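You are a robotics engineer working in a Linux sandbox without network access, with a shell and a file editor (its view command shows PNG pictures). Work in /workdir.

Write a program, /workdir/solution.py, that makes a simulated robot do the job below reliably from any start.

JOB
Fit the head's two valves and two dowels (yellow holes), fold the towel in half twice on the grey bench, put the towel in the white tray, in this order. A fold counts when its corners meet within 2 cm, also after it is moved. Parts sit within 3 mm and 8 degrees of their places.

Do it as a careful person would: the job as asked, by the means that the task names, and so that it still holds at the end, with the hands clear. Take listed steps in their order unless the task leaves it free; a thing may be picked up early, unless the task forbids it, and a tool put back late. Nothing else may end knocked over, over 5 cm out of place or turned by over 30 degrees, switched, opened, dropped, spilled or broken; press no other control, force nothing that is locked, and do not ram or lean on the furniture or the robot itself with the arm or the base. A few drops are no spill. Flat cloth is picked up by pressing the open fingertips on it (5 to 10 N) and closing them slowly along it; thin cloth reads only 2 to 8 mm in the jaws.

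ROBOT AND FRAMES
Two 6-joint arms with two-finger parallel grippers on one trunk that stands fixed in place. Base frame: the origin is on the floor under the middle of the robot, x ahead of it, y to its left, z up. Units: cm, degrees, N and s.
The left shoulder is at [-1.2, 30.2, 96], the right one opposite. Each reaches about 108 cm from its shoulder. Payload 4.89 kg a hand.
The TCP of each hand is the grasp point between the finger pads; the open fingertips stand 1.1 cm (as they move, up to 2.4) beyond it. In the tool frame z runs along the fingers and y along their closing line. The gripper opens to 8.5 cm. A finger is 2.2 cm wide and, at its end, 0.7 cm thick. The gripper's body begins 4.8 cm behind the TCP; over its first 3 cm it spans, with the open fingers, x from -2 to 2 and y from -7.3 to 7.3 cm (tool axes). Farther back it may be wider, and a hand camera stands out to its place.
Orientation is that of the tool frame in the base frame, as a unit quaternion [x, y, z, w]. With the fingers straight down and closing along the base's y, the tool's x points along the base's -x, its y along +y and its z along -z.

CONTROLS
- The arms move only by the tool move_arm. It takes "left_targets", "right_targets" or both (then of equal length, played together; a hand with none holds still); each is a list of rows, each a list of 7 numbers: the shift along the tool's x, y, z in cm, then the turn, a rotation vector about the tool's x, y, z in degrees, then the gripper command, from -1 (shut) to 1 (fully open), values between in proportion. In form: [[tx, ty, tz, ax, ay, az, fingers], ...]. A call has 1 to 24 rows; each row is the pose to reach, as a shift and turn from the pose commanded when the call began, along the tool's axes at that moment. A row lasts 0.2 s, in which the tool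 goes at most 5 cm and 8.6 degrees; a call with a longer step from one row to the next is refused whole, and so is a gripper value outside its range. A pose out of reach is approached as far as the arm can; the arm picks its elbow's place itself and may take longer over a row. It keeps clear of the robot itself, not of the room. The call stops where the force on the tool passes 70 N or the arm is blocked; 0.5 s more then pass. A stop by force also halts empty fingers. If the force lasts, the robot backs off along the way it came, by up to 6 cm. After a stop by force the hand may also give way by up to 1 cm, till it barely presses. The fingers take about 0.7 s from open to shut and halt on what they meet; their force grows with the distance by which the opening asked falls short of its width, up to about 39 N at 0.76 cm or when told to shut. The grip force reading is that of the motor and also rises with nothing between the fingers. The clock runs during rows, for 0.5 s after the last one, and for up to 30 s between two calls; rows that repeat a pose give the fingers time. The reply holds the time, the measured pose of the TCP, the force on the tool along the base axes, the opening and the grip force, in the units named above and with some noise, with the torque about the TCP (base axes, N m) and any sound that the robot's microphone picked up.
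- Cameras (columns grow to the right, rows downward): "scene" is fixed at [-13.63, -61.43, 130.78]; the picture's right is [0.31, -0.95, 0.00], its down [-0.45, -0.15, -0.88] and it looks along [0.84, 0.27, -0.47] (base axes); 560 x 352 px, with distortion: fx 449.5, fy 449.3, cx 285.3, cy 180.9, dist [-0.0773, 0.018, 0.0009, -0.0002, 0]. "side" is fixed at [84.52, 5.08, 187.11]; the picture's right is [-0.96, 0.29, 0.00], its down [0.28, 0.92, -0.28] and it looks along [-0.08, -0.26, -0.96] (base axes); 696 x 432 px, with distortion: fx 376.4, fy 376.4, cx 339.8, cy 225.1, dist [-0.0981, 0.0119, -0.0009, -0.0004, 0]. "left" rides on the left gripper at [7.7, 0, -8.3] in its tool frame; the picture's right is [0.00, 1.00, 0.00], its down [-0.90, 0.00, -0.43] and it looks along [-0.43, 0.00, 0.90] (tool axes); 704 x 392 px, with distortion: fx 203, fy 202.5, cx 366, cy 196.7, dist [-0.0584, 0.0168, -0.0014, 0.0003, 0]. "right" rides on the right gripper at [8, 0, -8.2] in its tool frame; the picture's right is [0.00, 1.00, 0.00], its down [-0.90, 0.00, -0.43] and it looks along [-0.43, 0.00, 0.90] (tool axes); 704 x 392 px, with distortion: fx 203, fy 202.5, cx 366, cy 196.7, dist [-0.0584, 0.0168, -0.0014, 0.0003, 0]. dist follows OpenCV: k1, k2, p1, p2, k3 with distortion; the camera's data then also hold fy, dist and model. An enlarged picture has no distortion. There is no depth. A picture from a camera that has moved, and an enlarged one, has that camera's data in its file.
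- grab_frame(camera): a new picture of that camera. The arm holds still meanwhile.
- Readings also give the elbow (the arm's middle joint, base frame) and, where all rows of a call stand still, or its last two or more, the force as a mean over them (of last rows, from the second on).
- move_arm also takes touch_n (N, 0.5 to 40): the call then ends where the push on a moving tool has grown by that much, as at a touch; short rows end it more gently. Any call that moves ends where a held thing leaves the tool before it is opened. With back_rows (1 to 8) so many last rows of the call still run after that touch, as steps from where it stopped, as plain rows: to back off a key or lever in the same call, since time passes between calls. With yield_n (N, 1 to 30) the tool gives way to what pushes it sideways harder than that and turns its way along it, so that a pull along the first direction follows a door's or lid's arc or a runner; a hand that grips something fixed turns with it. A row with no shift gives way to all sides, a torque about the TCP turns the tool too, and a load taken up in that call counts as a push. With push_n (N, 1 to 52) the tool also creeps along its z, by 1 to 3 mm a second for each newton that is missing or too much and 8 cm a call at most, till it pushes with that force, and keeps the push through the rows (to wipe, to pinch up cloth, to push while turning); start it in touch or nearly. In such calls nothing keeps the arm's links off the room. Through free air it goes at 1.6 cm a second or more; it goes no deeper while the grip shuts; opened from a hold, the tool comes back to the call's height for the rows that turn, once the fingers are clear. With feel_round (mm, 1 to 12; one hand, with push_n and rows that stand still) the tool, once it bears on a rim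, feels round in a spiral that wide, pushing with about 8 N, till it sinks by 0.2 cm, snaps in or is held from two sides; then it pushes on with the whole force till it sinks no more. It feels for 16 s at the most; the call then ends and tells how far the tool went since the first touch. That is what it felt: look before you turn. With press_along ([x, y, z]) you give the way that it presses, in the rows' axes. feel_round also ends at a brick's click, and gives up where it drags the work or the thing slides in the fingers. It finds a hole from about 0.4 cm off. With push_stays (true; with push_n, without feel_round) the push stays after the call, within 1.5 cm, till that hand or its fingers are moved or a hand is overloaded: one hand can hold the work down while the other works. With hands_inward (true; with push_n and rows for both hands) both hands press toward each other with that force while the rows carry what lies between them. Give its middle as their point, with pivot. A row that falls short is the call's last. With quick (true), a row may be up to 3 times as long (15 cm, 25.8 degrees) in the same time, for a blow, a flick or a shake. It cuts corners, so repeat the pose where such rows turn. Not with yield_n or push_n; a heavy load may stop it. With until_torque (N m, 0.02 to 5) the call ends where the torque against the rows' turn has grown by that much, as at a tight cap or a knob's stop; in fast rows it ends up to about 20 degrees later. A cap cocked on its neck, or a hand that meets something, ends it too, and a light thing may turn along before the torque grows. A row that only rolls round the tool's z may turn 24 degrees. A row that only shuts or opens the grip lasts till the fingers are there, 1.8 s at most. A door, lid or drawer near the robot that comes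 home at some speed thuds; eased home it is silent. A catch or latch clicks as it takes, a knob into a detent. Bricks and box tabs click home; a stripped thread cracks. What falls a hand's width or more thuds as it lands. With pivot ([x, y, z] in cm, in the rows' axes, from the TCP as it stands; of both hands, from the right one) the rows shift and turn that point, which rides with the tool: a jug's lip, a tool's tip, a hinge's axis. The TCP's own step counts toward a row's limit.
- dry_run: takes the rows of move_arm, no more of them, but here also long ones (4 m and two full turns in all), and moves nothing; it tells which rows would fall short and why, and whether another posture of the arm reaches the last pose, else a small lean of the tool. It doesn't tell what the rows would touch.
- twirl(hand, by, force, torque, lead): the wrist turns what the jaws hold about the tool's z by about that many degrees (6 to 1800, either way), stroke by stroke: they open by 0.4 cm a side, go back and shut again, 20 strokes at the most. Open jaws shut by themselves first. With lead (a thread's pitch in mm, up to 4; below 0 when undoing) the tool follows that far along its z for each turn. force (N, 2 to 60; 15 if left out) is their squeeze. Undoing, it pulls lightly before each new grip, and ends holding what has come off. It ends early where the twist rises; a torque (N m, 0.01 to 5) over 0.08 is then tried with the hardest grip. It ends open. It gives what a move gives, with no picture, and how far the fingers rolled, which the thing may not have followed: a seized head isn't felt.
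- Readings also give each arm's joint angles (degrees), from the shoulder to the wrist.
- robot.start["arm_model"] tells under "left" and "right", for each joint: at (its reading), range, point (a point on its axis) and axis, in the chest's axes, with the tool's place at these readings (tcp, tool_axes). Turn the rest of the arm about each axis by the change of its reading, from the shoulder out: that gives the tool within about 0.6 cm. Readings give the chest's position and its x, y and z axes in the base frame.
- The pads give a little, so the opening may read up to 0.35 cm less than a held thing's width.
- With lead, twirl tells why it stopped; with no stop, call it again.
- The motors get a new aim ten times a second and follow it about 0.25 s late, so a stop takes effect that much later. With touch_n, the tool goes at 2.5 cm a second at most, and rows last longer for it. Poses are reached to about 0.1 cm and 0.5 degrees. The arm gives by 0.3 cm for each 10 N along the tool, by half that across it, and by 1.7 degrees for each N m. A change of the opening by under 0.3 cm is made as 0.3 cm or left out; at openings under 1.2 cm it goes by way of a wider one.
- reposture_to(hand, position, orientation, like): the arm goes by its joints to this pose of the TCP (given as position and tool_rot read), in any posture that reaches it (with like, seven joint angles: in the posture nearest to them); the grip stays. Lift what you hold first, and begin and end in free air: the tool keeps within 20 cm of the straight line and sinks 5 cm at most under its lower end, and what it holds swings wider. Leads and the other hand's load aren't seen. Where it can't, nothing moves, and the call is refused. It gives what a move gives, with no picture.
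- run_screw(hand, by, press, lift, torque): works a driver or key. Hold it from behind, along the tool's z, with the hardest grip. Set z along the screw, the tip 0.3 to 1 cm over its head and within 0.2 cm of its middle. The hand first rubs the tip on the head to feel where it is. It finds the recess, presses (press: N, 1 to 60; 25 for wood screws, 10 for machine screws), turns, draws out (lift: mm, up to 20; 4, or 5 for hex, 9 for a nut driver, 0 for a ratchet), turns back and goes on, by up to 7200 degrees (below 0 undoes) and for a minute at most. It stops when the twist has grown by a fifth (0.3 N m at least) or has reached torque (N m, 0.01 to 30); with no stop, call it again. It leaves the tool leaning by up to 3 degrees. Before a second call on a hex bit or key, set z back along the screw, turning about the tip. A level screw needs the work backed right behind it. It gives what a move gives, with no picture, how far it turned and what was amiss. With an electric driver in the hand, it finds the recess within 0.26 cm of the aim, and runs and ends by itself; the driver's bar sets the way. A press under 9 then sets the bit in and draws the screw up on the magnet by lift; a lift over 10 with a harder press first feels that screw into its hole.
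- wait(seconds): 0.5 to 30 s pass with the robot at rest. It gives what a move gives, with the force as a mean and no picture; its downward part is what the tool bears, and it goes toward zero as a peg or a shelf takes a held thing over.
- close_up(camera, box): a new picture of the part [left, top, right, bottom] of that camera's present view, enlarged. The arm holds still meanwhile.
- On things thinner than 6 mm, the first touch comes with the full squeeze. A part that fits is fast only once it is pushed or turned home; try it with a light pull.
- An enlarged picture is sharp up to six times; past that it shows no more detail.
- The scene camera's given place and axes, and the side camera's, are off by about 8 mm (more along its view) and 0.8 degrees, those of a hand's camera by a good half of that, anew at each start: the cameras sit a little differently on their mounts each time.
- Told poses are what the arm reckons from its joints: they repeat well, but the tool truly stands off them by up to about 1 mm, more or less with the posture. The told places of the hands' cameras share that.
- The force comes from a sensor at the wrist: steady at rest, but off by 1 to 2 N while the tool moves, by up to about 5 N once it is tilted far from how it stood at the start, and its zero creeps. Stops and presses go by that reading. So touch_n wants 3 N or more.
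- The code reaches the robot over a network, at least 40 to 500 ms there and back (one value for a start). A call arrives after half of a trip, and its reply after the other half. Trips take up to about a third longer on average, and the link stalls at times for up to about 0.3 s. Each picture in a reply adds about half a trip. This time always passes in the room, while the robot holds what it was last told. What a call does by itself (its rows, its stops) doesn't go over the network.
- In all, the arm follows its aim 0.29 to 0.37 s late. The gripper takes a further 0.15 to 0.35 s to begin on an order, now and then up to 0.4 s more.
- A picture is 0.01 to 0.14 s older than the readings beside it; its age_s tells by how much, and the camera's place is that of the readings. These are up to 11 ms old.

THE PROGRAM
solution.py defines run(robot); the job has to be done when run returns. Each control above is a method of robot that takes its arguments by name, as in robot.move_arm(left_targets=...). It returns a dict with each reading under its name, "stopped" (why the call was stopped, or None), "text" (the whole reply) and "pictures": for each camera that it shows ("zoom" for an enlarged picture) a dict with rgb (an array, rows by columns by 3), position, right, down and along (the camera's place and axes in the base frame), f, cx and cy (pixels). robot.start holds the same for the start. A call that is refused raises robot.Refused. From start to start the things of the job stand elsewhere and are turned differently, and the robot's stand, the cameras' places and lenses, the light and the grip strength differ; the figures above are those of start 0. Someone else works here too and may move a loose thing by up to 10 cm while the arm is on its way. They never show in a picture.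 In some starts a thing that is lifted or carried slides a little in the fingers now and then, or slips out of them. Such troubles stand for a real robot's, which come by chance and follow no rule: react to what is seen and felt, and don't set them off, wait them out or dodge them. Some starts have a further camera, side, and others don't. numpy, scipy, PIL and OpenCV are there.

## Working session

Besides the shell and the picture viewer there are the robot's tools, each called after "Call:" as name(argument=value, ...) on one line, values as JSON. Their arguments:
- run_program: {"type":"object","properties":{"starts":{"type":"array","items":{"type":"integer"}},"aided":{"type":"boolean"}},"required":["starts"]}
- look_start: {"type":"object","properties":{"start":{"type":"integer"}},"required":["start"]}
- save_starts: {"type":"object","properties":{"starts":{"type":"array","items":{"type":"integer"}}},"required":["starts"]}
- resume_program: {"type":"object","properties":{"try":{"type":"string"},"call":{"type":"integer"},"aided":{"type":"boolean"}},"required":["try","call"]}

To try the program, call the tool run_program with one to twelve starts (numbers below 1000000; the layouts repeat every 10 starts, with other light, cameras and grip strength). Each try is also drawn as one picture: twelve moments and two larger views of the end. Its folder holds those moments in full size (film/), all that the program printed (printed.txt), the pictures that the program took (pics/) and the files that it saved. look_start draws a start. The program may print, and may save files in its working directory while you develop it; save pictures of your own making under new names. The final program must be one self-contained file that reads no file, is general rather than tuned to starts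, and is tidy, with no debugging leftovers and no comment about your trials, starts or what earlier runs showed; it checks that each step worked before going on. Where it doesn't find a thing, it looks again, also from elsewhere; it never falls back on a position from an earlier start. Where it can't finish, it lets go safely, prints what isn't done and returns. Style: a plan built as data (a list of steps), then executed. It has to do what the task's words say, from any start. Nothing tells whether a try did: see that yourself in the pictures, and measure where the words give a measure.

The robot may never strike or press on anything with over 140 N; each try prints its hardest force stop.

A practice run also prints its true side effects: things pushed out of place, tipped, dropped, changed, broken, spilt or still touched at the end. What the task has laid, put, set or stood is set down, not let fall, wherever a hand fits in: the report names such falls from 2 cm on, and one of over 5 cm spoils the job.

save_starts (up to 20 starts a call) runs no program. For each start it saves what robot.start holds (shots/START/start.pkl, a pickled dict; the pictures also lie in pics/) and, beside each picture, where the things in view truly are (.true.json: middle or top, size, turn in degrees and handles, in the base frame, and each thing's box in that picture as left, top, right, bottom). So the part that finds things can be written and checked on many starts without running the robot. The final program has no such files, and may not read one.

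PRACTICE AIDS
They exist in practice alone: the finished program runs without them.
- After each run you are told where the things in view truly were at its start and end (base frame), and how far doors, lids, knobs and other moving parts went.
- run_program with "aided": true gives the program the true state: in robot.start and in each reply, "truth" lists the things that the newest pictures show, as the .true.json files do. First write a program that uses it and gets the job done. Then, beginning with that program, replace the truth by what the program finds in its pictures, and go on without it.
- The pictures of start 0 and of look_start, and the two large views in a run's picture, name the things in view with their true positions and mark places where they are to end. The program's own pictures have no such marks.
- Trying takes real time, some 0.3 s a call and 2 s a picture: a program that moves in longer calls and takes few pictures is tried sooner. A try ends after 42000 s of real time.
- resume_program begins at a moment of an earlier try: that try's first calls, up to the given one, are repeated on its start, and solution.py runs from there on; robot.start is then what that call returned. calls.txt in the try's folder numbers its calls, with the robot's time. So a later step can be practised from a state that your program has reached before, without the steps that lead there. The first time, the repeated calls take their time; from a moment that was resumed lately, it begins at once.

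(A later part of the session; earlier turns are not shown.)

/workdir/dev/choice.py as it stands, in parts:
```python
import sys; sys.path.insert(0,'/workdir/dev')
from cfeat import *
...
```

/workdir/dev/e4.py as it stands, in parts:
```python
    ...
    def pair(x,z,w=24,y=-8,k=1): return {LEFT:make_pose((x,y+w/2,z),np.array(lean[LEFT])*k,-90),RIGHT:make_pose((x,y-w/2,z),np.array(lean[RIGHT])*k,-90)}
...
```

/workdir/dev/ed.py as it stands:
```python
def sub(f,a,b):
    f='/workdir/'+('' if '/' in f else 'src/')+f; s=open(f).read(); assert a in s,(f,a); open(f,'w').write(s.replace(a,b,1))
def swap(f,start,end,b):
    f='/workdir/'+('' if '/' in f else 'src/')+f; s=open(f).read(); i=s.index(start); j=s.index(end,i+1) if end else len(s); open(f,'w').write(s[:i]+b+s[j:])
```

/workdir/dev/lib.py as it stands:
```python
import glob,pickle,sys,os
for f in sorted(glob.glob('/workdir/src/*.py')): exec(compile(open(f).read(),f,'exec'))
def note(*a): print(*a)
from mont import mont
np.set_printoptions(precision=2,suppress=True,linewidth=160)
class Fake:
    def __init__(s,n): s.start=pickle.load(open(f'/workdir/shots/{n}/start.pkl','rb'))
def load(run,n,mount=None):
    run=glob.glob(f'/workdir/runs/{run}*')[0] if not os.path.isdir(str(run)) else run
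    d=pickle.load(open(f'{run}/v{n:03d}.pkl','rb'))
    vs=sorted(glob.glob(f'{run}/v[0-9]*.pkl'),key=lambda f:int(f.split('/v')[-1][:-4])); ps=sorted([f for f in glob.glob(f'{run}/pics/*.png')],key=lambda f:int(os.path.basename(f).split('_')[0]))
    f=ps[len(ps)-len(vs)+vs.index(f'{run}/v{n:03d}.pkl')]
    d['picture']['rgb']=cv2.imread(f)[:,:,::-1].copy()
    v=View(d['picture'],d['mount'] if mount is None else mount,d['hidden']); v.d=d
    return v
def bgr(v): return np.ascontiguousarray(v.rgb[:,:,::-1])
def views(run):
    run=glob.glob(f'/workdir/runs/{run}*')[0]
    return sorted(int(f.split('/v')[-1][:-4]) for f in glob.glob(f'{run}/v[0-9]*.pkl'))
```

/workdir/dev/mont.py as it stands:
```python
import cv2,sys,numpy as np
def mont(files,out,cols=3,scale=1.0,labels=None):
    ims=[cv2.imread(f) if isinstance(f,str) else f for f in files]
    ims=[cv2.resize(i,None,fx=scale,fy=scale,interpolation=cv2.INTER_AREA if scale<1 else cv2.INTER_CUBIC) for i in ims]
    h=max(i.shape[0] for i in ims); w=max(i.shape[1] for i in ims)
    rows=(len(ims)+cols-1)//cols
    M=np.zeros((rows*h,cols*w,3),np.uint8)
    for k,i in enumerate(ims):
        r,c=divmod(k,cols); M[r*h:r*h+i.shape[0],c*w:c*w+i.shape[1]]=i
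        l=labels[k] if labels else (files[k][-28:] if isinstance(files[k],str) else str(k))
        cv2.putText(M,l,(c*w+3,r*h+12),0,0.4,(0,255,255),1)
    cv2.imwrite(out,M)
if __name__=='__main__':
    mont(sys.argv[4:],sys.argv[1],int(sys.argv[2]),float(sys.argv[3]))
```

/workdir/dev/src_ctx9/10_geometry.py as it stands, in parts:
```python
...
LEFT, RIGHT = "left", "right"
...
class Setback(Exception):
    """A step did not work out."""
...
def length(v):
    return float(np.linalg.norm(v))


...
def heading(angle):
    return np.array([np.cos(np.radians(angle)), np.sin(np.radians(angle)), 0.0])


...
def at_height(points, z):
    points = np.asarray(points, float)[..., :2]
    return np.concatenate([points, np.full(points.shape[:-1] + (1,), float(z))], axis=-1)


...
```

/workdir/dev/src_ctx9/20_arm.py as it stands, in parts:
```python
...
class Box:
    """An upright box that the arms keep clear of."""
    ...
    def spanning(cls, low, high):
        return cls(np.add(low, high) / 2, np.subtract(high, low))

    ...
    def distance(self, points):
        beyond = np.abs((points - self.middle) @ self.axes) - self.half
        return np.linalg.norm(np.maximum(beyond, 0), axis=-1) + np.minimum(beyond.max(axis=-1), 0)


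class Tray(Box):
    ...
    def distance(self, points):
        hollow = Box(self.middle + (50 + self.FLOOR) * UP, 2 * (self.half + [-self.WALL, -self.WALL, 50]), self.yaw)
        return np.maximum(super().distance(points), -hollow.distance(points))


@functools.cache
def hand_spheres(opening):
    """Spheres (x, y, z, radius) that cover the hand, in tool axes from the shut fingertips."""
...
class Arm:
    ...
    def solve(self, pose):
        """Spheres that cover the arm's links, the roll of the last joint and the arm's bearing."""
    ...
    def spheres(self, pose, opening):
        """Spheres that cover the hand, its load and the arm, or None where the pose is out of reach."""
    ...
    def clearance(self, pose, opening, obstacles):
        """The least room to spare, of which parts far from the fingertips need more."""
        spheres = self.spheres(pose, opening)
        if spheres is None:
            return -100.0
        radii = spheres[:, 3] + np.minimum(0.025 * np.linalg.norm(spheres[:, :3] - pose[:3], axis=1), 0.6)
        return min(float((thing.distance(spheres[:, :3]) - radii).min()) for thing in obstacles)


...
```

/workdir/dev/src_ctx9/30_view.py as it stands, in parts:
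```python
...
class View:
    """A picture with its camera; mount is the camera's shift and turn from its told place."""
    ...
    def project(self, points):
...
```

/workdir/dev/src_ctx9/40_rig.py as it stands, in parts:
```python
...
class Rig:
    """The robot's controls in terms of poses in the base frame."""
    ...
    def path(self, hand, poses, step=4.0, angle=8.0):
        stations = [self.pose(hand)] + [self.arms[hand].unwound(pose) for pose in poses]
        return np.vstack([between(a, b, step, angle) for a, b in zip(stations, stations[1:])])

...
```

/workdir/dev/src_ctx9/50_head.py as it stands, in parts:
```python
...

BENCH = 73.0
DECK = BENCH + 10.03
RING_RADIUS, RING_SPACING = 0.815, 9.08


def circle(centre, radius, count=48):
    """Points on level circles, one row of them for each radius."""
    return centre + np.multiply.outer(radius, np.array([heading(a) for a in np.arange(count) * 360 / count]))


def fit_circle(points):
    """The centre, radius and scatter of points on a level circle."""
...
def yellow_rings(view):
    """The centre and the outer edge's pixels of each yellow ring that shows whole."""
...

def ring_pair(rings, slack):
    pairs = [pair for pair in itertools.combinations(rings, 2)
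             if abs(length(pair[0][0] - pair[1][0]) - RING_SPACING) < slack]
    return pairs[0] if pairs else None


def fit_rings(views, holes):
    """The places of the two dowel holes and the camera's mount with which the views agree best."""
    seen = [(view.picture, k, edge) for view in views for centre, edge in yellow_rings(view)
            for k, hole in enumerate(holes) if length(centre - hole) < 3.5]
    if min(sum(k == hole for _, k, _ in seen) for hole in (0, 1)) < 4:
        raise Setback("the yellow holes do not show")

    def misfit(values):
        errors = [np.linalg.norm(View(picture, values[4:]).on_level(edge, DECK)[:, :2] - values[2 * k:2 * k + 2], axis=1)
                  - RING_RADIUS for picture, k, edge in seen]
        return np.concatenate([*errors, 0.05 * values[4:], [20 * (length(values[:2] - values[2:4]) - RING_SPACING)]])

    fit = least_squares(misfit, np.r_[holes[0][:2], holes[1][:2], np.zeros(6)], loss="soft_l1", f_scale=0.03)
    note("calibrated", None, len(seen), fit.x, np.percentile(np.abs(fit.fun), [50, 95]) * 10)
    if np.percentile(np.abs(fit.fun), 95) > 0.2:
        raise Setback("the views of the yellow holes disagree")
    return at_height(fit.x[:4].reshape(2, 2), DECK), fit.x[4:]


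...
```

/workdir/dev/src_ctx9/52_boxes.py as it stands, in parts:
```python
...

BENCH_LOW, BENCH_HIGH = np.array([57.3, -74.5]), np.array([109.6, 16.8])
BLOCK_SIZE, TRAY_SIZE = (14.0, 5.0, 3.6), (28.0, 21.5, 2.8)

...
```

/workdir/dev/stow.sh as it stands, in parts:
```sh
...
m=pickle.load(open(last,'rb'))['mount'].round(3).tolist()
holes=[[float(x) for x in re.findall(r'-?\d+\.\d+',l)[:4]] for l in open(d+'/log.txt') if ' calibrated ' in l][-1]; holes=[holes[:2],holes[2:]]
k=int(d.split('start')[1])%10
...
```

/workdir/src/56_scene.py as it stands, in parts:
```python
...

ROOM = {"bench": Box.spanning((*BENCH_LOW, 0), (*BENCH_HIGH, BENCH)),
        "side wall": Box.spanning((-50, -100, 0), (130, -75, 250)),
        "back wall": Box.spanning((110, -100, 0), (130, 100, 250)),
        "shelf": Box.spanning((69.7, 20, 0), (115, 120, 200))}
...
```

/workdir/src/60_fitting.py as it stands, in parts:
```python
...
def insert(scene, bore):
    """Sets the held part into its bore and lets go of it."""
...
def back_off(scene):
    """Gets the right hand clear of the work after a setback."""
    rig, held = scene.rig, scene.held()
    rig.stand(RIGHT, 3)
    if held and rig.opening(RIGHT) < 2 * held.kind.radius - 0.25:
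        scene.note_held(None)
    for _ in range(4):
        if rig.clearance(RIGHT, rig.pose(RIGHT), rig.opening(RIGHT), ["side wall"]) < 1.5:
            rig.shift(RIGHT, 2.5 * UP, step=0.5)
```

```bash
cd /workdir && for f in $(grep -l "leant on" runs/0*/log.txt); do echo "== $f"; grep -B2 "leant on" $f | grep -v "hardest press of base, trunk or arm so far': '65" | tr -d "[]'" | cut -c1-190 | head -8; done 2>/dev/null | tail -90
```

```text
   12 None {hardest press of base, trunk or arm so far: 39 N}
   13 stopped in row 2 (right hand): the arm was blocked (forearm on something outside); the commanded pose is now t {the right forearm leant on something, up to 77 N: , hardest press of bas
   14 None {the right forearm leant on something, up to 27 N: , hardest press of base, trunk or arm so far: 77 N, stops so far: 1}
--
== runs/044_start0/log.txt
None
  TOWEL drag 88.1, -31.8, 73.1, 90.2, -29.5, 73.6, 88.8, -30.6, 73.5, 88.7, -30.7, 73.2 0.16 85.7
   21 stopped in row 11 (right hand): the arm was blocked (forearm on something outside); the commanded pose is now  {the right forearm leant on something, up to 77 N: , hardest press of bas
--
0.26
   23 None {hardest press of base, trunk or arm so far: 75 N, stops so far: 1}
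   24 stopped in row 6 (right hand): the arm was blocked (forearm on something outside); the commanded pose is now t {the right forearm leant on something, up to 78 N: , hardest press of bas
   25 None {the right forearm leant on something, up to 37 N: , hardest press of base, trunk or arm so far: 76 N, stops so far: 2}
== runs/070_start54/log.txt
56 111s hem 0.0
  TOWEL  58.3, 9.2, 73.1, 62.0, -20.2, 73.1, 70.2, -18.8, 102.1, 71.2, 8.9, 106.3 0.3 106.3
   58 None {the left forearm leant on something, up to 66 N: }
58 120s at 94.3, -3.79, 78.14, -0.37, 19.42 right, 2.0, 8.0, 90.0, 0.24 left, 56.0, 45.0, -89.0, 0.19
   59 None {the left forearm leant on something, up to 81 N: }
   60 None {the left forearm leant on something, up to 80 N: }
== runs/071_start51/log.txt
264 651s hem 0.0
  TOWEL  68.3, -1.0, 102.5, 70.1, -5.5, 79.3, 73.4, -16.7, 73.1, 65.8, -15.5, 80.8 0.11 105.8
   266 stopped in row 11 (left hand): the arm was blocked; the commanded pose is now the measured one {the left forearm leant on something, up to 45 N: , stops so far: 1}
266 659s at 91.46, -9.01, 81.51, -0.3, 11.04 right, 0.0, 4.0, 90.0, 0.29 left, 74.0, 9.0, -90.0, 0.2
   267 None {the left forearm leant on something, up to 10 N: , stops so far: 1}
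== runs/071_start57/log.txt
220 551s hem 0.0
  TOWEL  69.0, 1.1, 100.8, 72.7, -15.7, 95.2, 65.1, -14.0, 73.1, 66.5, -11.8, 73.1 0.11 105.5
   222 stopped in row 12 (left hand): the arm was blocked (forearm on something outside); the commanded pose is now t {the left forearm leant on something, up to 24 N: , stops so far: 1}
== runs/079_start60/log.txt
359 815s hem 0.0
  TOWEL  67.5, -0.5, 73.1, 63.5, 6.7, 82.9, 67.4, -8.7, 94.0, 67.6, -7.5, 98.4 0.09 105.5
   361 stopped in row 11 (left hand): the arm was blocked (forearm on something outside); the commanded pose is now t {the left forearm leant on something, up to 33 N: , stops so far: 1}
== runs/079_start61/log.txt
449 976s hem 0.0
  TOWEL  76.4, -11.5, 80.6, 68.0, -15.2, 103.5, 79.6, -8.6, 87.6, 60.5, -7.4, 73.1 0.11 105.1
   451 stopped in row 10 (left hand): the arm was blocked; the commanded pose is now the measured one {the left forearm leant on something, up to 35 N: , stops so far: 1}
451 984s at 91.16, -9.05, 81.78, -0.91, 7.95 right, -1.0, 2.0, 90.0, 0.26 left, 74.0, 1.0, -90.0, 0.29
   452 None {the left forearm leant on something, up to 11 N: , stops so far: 1}
   453 None {the left forearm leant on something, up to 11 N: , stops so far: 1}
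--
  TOWEL  65.2, -15.1, 93.2, 68.1, -15.2, 103.3, 67.5, -8.5, 77.1, 68.6, 0.5, 77.6 0.13 105.0
== runs/079_start65/log.txt
632 1445s hem 0.0
  TOWEL  76.7, -17.9, 87.1, 68.0, -10.7, 106.3, 71.1, -6.5, 87.4, 66.6, -0.8, 99.6 0.12 106.3
   634 stopped in row 12 (left hand): the arm was blocked; the commanded pose is now the measured one {the left forearm leant on something, up to 34 N: , stops so far: 1}
634 1453s at 93.94, -9.02, 78.86, -0.72, 11.83 right, 1.0, 6.0, 90.0, 0.35 left, 68.0, 9.0, -90.0, 0.23
   635 None {the left forearm leant on something, up to 14 N: , stops so far: 1}
   636 None {the left forearm leant on something, up to 15 N: , stops so far: 1}
== runs/084_start70/log.txt
  TOWEL  65.1, 4.7, 73.1, 63.1, -15.3, 73.1, 70.0, -9.5, 104.3, 70.4, 3.2, 102.9 0.2 106.6
401 833s at 94.32, -6.36, 77.41, -0.35, 16.09 right, 3.0, 1.0, 90.0, 0.32 left, 62.0, 22.0, -90.0, 0.23
   403 None {the left forearm leant on something, up to 4 N: }
== runs/084_start71/log.txt
33 57s close big valve < small 0.1, -0.26, 0.12 tilt 83 82 > 0.4
38 64s hold 12.54 118, -20, 1.74, -1
   40 None {the right forearm leant on something, up to 24 N: }
41 76s last small valve < small 0.16, -0.25, 0.02 tilt 83 83 > 0.6
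41 76s hold 13.22 118, -16, 1.74, -1
   42 stopped in row 1 (right hand): the arm was blocked (forearm on something outside); the commanded pose is now t {the right forearm leant on something, up to 53 N: , hardest press of bas
42 79s SETBACK Setback(the right hand did not arrive (stopped in row 1 (right hand): the arm was blocked (forearm on something outside); the commanded pose is now the measured one)) 
   43 None {hardest press of base, trunk or arm so far: 33 N, stops so far: 1}
== runs/084_start74/log.txt
  TOWEL  60.6, 3.8, 73.1, 64.2, -25.3, 73.3, 73.5, -10.7, 102.9, 70.4, 9.3, 103.6 0.25 106.4
320 606s at 94.2, -3.89, 77.56, 0.01, 21.06 right, 4.0, -0.0, 90.0, 0.2 left, 54.0, 44.0, -90.0, 0.23
   321 None {the left forearm leant on something, up to 33 N: }
   322 None {the left forearm leant on something, up to 38 N: }
--
354 679s hem 0.0
  TOWEL  69.8, 9.3, 103.9, 68.5, -19.5, 102.7, 61.9, -18.8, 73.1, 64.1, 10.7, 73.1 0.23 106.1
   356 None {the left forearm leant on something, up to 10 N: }
== runs/084_start77/log.txt
361 697s hem 0.0
  TOWEL  69.5, -0.9, 103.6, 66.8, -16.6, 90.9, 58.5, -9.2, 73.1, 62.4, -0.8, 73.1 0.21 105.8
   363 stopped in row 11 (left hand): the arm was blocked; the commanded pose is now the measured one {the left forearm leant on something, up to 25 N: , stops so far: 1}
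363 704s at 92.8, -8.29, 82.57, -0.72, 9.47 right, 2.0, 4.0, 90.0, 0.15 left, 76.0, 5.0, -90.0, 0.2
   364 None {the left forearm leant on something, up to 5 N: , stops so far: 1}
   365 None {the left forearm leant on something, up to 5 N: , stops so far: 1}
--
  TOWEL  66.4, 0.5, 73.1, 66.5, -21.0, 73.4, 68.7, -12.0, 94.3, 70.4, 0.8, 102.8 0.15 105.6
== runs/084_start80/log.txt
382 716s hem 0.0
  TOWEL  69.4, 11.3, 105.0, 71.4, 12.4, 88.9, 68.7, 1.6, 87.1, 65.6, -11.5, 93.2 0.11 105.7
   384 None {the left forearm leant on something, up to 39 N: , hardest press of base, trunk or arm so far: 37 N}
384 723s at 94.25, -0.33, 78.0, -0.8, 17.32 right, 2.0, 23.0, -91.0, 0.32 left, 56.0, 44.0, -90.0, 0.28
   385 None {the left forearm leant on something, up to 39 N: , hardest press of base, trunk or arm so far: 39 N}
   386 None {the left forearm leant on something, up to 39 N: , hardest press of base, trunk or arm so far: 39 N}
--
  TOWEL  67.2, 4.8, 86.0, 72.9, -10.7, 83.4, 69.4, 7.6, 101.4, 72.1, 13.4, 93.6 0.12 105.6
```

View /workdir/runs/084_start71/film/06_364s.png

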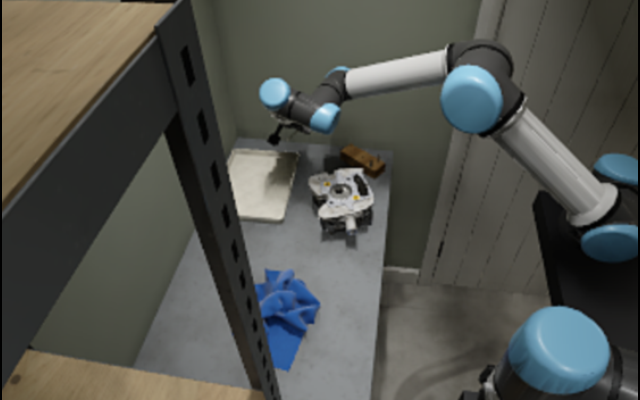

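```bash
cd /workdir && cat > /tmp/s3.py <<'EOF'
import sys; sys.path.insert(0,'/workdir/dev')
from lib import *
import re
rig=Rig(Fake(1)); arm=rig.arms[LEFT]
rows=[]
for f in sorted(glob.glob('/workdir/runs/0[78]*/log.txt')):
    L=open(f).read().splitlines()
    for i,l in enumerate(L):
        if re.match(r'\d+ \d+s at \[',l) and "'left'" in l and "'right'" in l:
            n=[float(x) for x in re.findall(r'-?\d+\.\d+',l)]
            st=np.array(n[:5]); k=9 if l.index("'left'")>l.index("'right'") else 5
            if st[0]<80 or st[2]>84: continue
            pose=np.r_[st[:3]+st[4]/2*heading(st[3]+90),n[k:k+3]]
            s=arm.solve(pose)
            if s is None: continue
            S=s[0]; lean=[re.search(r'up to (\d+)',x)[1] for x in L[i-1:i+2] if 'leant' in x]
            d={k:ROOM[k].distance(S[:,:3])-S[:,3] for k in ('bench','shelf')}
            rows.append((d['bench'].min(),d['bench'].argmin(),d['shelf'].min(),d['shelf'].argmin(),lean,pose))
rows.sort(key=lambda r:r[0])
for r in rows[:26]: print('%.1f %d %.1f %d'%r[:4],r[4],r[5].round())
print(len(rows),sum(bool(r[4]) for r in rows[26:]), min(r[2] for r in rows if not r[4]))
EOF
python3 /tmp/s3.py; python3 - <<'EOF'
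import sys; sys.path.insert(0,'/workdir/dev')
from lib import *
s=Fake(0).start; ims=[]
for c in ('side','right','scene'):
    v=View(s['pictures'][c]); im=bgr(v); im=(255*(im/255.)**0.6).astype(np.uint8)
    for x in range(0,60,10):
      for y,col in ((-75,(0,0,255)),(-72,(0,255,0))):
        for z in range(0,200,10):
            p=np.array([x,y,z],float)
            if (p-v.place)@v.axes[:,2]>5:
                q=v.project(p); cv2.circle(im,(int(q[0]),int(q[1])),1 if x!=40 else 2,col,-1)
    ims.append(im)
mont(ims,'/tmp/m.png',2,1.0,['side','right','scene'])
EOF
```

```text
-1.6 12 4.2 5 ['139', '61'] [ 95.   5.  80.  68.  30. -88.]
-0.7 12 4.5 5 ['39', '39'] [ 94.   8.  78.  56.  44. -90.]
-0.7 12 6.5 5 ['66', '81'] [ 94.   6.  78.  56.  45. -89.]
-0.6 12 5.9 5 ['30', '13'] [ 91.   6.  82.  67.  35. -89.]
-0.6 12 7.5 6 ['45', '10'] [ 91.  -3.  82.  74.   9. -90.]
-0.5 12 6.4 5 ['91'] [ 95.  -2.  83.  75.  15. -89.]
-0.4 12 6.1 6 ['25', '5'] [ 93.  -4.  83.  76.   5. -90.]
-0.4 12 4.0 5 ['43', '43'] [ 94.  10.  78.  53.  48. -90.]
-0.3 12 6.5 5 ['48', '11'] [ 94.  -3.  79.  69.  11. -90.]
-0.2 12 5.8 5 [] [ 94.  -5.  78.  66.   3. -90.]
-0.1 12 6.6 8 ['35', '11'] [ 91.  -5.  82.  74.   1. -90.]
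-0.1 12 4.0 5 ['22', '14'] [ 94.  12.  79.  49.  57. -90.]
-0.1 12 6.7 5 ['33'] [ 92.   2.  82.  71.  23. -90.]
-0.1 12 5.9 5 ['34', '14'] [ 94.  -3.  79.  68.   9. -90.]
-0.0 12 6.2 6 ['24'] [ 93.  -2.  80.  70.  11. -90.]
0.1 12 6.2 5 ['20'] [ 94.  -1.  81.  70.  16. -90.]
0.1 12 5.7 5 ['10', '51'] [ 94.   7.  78.  53.  46. -90.]
0.1 12 5.8 5 [] [ 94.  -3.  78.  65.  10. -90.]
0.1 12 5.8 5 ['33'] [ 94.   7.  78.  54.  44. -90.]
0.4 12 5.1 5 ['4'] [ 94.   2.  77.  62.  22. -90.]
0.4 12 6.7 5 [] [ 94.   1.  77.  61.  26. -90.]
0.7 12 4.3 5 ['52', '23'] [ 94.  10.  80.  53.  51. -90.]
1.1 12 4.7 5 [] [ 94.  10.  78.  47.  53. -90.]
1.4 12 6.8 5 [] [ 94.  -1.  78.  61.  20. -90.]
1.8 12 5.6 5 [] [ 94.  -1.  78.  61.  16. -91.]
1.8 12 6.1 5 [] [ 94.   1.  77.  59.  24. -90.]
115 0 4.678731616830563
```

View /tmp/m.png

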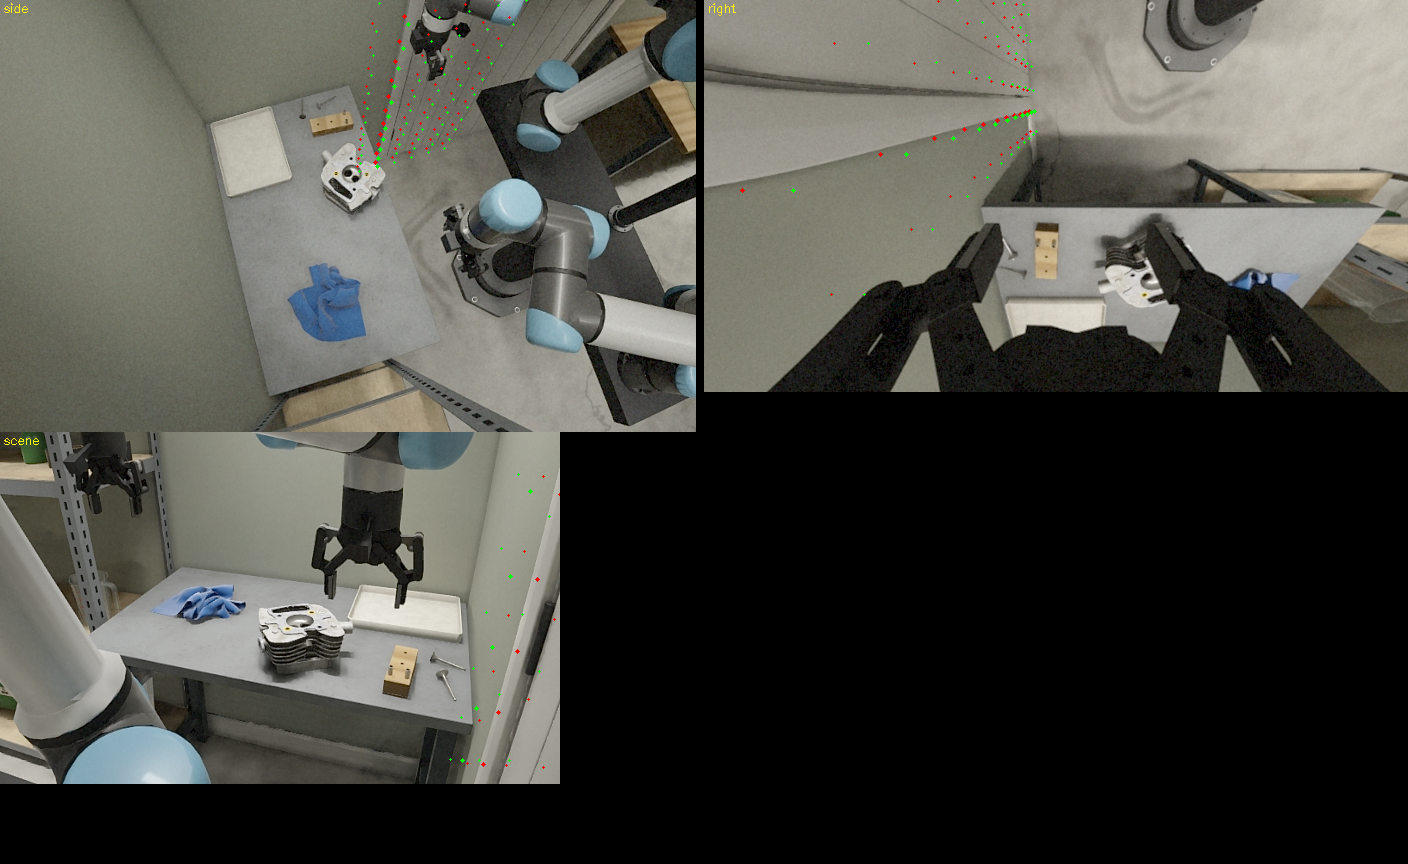

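```bash
cd /workdir && cat > dev/p1.py <<'EOF'
from ed import *
# bench as a standing obstacle for the links
sub('20_arm.py','''@functools.cache
def hand_spheres''','''BENCH = 73.0
BENCH_LOW, BENCH_HIGH = np.array([57.3, -74.5]), np.array([109.6, 16.8])
ROOM = {"bench": Box.spanning((*BENCH_LOW, 0), (*BENCH_HIGH, BENCH)),
        "side wall": Box.spanning((-50, -100, 0), (130, -75, 250)),
        "door": Box.spanning((-50, -100, 0), (41, -72.3, 250)),
        "back wall": Box.spanning((110, -100, 0), (130, 100, 250)),
        "shelf": Box.spanning((69.7, 20, 0), (115, 120, 200))}


@functools.cache
def hand_spheres''')
sub('50_head.py','BENCH = 73.0\n','')
sub('52_boxes.py','BENCH_LOW, BENCH_HIGH = np.array([57.3, -74.5]), np.array([109.6, 16.8])\n','')
swap('56_scene.py','ROOM = {','REST = ','')
sub('20_arm.py','''        """The least room to spare, of which parts far from the fingertips need more."""''','''        """The least room to spare, of which parts far from the fingertips need more. The wrist always minds the bench."""''')
sub('20_arm.py','''        return min(float((thing.distance(spheres[:, :3]) - radii).min()) for thing in obstacles)''','''        over_bench = (ROOM["bench"].distance(spheres[-5:, :3]) - radii[-5:]).min() - 1.0
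        return float(min(over_bench, *((thing.distance(spheres[:, :3]) - radii).min() for thing in obstacles)))''')
sub('60_fitting.py','["side wall"]) < 1.5','["side wall", "door"]) < 1.5')
# rings
swap('50_head.py','''    seen = [(view.picture, k, edge)''','''        raise Setback("the yellow holes do not show")''','''    seen = [(view.picture, np.linalg.norm(holes - centre, axis=1).argmin(), edge)
            for view in views for centre, edge in ring_pair(yellow_rings(view), 1.0) or ()]
    if len(seen) < 8:
''')
swap('50_head.py','def ring_pair(','def fit_rings','''def ring_pair(rings, slack):
    """The two rings that lie most nearly as far apart as the dowel holes, or None."""
    def error(pair):
        return abs(length(pair[0][0] - pair[1][0]) - RING_SPACING)

    return min((pair for pair in itertools.combinations(rings, 2) if error(pair) < slack), key=error, default=None)


''')
EOF
python3 dev/p1.py; cat > /tmp/s4.py <<'EOF'
import sys; sys.path.insert(0,'/workdir/dev')
from lib import *
for a in (5,20,35):
    V=[load('084_start75',n,np.zeros(6)) for n in range(a,a+11,2)]
    fit_rings(V,at_height([[70.5,-51.3],[77.9,-46.1]],DECK))
EOF
python3 /tmp/s4.py; grep -v "hardest press" runs/084_start80/log.txt | tr -d "[]'" | cut -c1-130 | sed -n '/STEP press the first valve/,/STEP set the second valve/p' | head -50;  grep -E "touch|felt|SETBACK|lookout|SLID" runs/084_start79/log.txt | tr -d "[]'" | cut -c1-100 | head -32
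```

```text
calibrated None 12 [ 70.51 -51.33  77.94 -46.1   -0.24  -0.44  -0.44   0.41   0.26  -0.39] [0.08 0.22]
calibrated None 12 [ 70.52 -51.32  77.95 -46.1   -0.28  -0.4   -0.44   0.52   0.37  -0.3 ] [0.08 0.23]
calibrated None 12 [ 70.52 -51.32  77.95 -46.1   -0.26  -0.43  -0.45   0.43   0.32  -0.33] [0.09 0.26]
65 119s STEP press the first valve home
68 121s seat small valve < small -0.01, 0.02, 0.03 tilt 0 0 > 0.11, 0.62, 0.35 0.5299999713897705
72 134s pressed 0.01 0.2, 1.0, 7.9
73 137s pressed 0.02 0.0, 0.2, 2.9
77 140s seat small valve < small 0.07, 0.01, 0.03 tilt 0 0 > -0.04, 0.28, 0.12 0.10000000149011612
80 142s seat small valve < small 0.07, 0.02, 0.03 tilt 0 0 > -0.15, 0.35, -0.24 0.10999999940395355
80 142s SETBACK Setback(the small valve is not yet home) 
81 143s STEP press the first valve home
84 144s seat small valve < small 0.09, 0.03, 0.03 tilt 0 0 > -0.09, 0.23, 0.07 0.10999999940395355
88 155s pressed 0.0 -1.2, -0.1, 4.7
89 157s pressed 0.0 -2.1, 0.0, 6.5
90 160s pressed 0.01 -1.0, 0.0, 2.8
94 163s seat small valve < small -0.03, 0.03, 0.03 tilt 0 0 > -0.22, 0.23, -0.05 0.11999999731779099
97 164s seat small valve < small 0.01, 0.04, 0.03 tilt 0 0 > 0.11, 0.3, 0.22 0.11999999731779099
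97 164s SETBACK Setback(the small valve is not yet home) 
98 166s STEP press the first valve home
101 167s seat small valve < small -0.01, 0.04, 0.03 tilt 0 0 > 0.02, 0.26, 0.06 0.10999999940395355
105 178s pressed 0.0 -1.1, 0.0, 4.7
106 180s pressed 0.0 -2.0, -0.2, 6.8
107 183s pressed 0.01 -0.7, 0.4, 3.2
111 186s seat small valve < small -0.01, 0.01, 0.03 tilt 0 0 > -0.12, 0.25, -0.04 0.10999999940395355
114 188s seat small valve < small -0.0, 0.04, 0.03 tilt 0 0 > 0.18, 0.42, -0.19 0.10999999940395355
114 188s SETBACK Setback(the small valve is not yet home) 
115 189s STEP press the first valve home
118 190s seat small valve < small -0.01, 0.05, 0.03 tilt 0 0 > -0.15, 0.29, -0.12 0.10000000149011612
122 201s pressed -0.01 -1.1, -0.3, 4.3
123 203s pressed -0.02 -2.2, 0.0, 8.7
124 206s pressed 0.0 -0.5, 0.1, 2.6
128 209s seat small valve < small -0.01, 0.05, 0.03 tilt 0 0 > 0.1, 0.31, -0.02 0.11999999731779099
128 209s STEP set the second valve into its guide
48 82s lookout 68.97, -39.73, 91.62, 22.43, -49.96, 114.18 0.08
53 89s touch -0.01, -0.02, 0.34, 0.15, -0.18, -0.22 2.7, 1.5, -0.1
54 91s felt -0.01, -0.05, 0.34, 0.26, -0.43, -0.29 2.7, 0.8, 5.9
   55 None {the right tool went since the first touch: -0.01, -0.25, -0.17}
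55 108s felt -0.06, -0.32, 0.15, -0.29, -0.8, -1.22 3.5, 1.1, 5.5
56 111s felt -0.05, -0.3, 0.15, 0.43, -0.59, -0.36 2.3, 1.1, 7.5
59 114s touch -0.07, 0.08, 0.15, -0.03, 0.17, -0.08 2.7, 1.2, -0.1
60 116s felt -0.06, 0.11, 0.15, 0.08, -0.28, -0.22 2.3, 1.1, 7.4
   61 None {the right tool went since the first touch: -0.21, 0.05, -0.18}
61 133s felt -0.31, 0.16, -0.02, -0.72, -0.96, -0.94 3.4, 0.7, 5.0
62 136s felt -0.27, 0.2, -0.02, 0.09, -0.61, -0.0 2.3, 1.4, 6.6
65 139s touch -0.03, -0.1, -0.05, -0.12, 0.28, -0.01 2.2, 1.1, -0.1
66 142s felt -0.04, -0.05, -0.05, 0.27, -0.63, -0.36 2.0, 1.6, 7.2
   67 None {the right tool went since the first touch: 0.0, -0.27, -0.18}
67 159s felt -0.06, -0.34, -0.23, -0.69, -0.92, -1.4 3.8, 1.8, 5.1
68 161s felt -0.03, -0.3, -0.23, 0.2, -0.72, -0.36 2.6, 1.3, 7.5
71 165s touch 0.12, -0.01, -0.21, 0.37, -0.04, 0.32 2.9, 1.6, 0.4
72 168s felt 0.09, 0.07, -0.24, 0.74, -0.74, 0.04 2.5, 1.8, 6.6
   73 None {the right tool went since the first touch: -0.02, -0.12, -0.19}
73 185s felt 0.03, -0.07, -0.45, -0.03, -1.15, -0.32 3.5, 1.6, 6.8
74 187s felt 0.02, -0.06, -0.45, -0.03, -1.15, -0.32 3.2, 1.1, 6.5
77 192s touch -0.04, 0.1, -0.43, 0.34, 0.11, 0.32 3.0, 0.7, -0.1
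78 194s felt -0.02, 0.12, -0.44, 0.65, -0.69, 0.04 2.8, 0.5, 6.0
   79 None {the right tool went since the first touch: -0.5, 0.21, -0.19}
79 211s felt -0.51, 0.33, -0.63, 1.03, -0.46, 0.39 3.2, 0.8, 6.7
80 214s felt -0.52, 0.34, -0.63, 1.03, -0.46, 0.39 3.5, 0.7, 7.1
82 218s SETBACK Setback(the small valve did not find its bore) 
86 229s SLID small valve < small 0.37, 0.15, -0.09 tilt 82 86 >
103 257s lookout 69.0, -40.06, 91.36, 22.94, -50.16, 114.58 0.09
108 264s touch 0.02, 0.06, -0.05, -0.3, -0.01, -0.38 2.2, 1.7, 0.1
109 267s felt 0.01, 0.09, -0.04, 0.1, -0.46, -0.12 1.6, 1.8, 6.6
   110 stopped in row 8 (right hand): it sank and bears again, or is held from two sides; the comman
```

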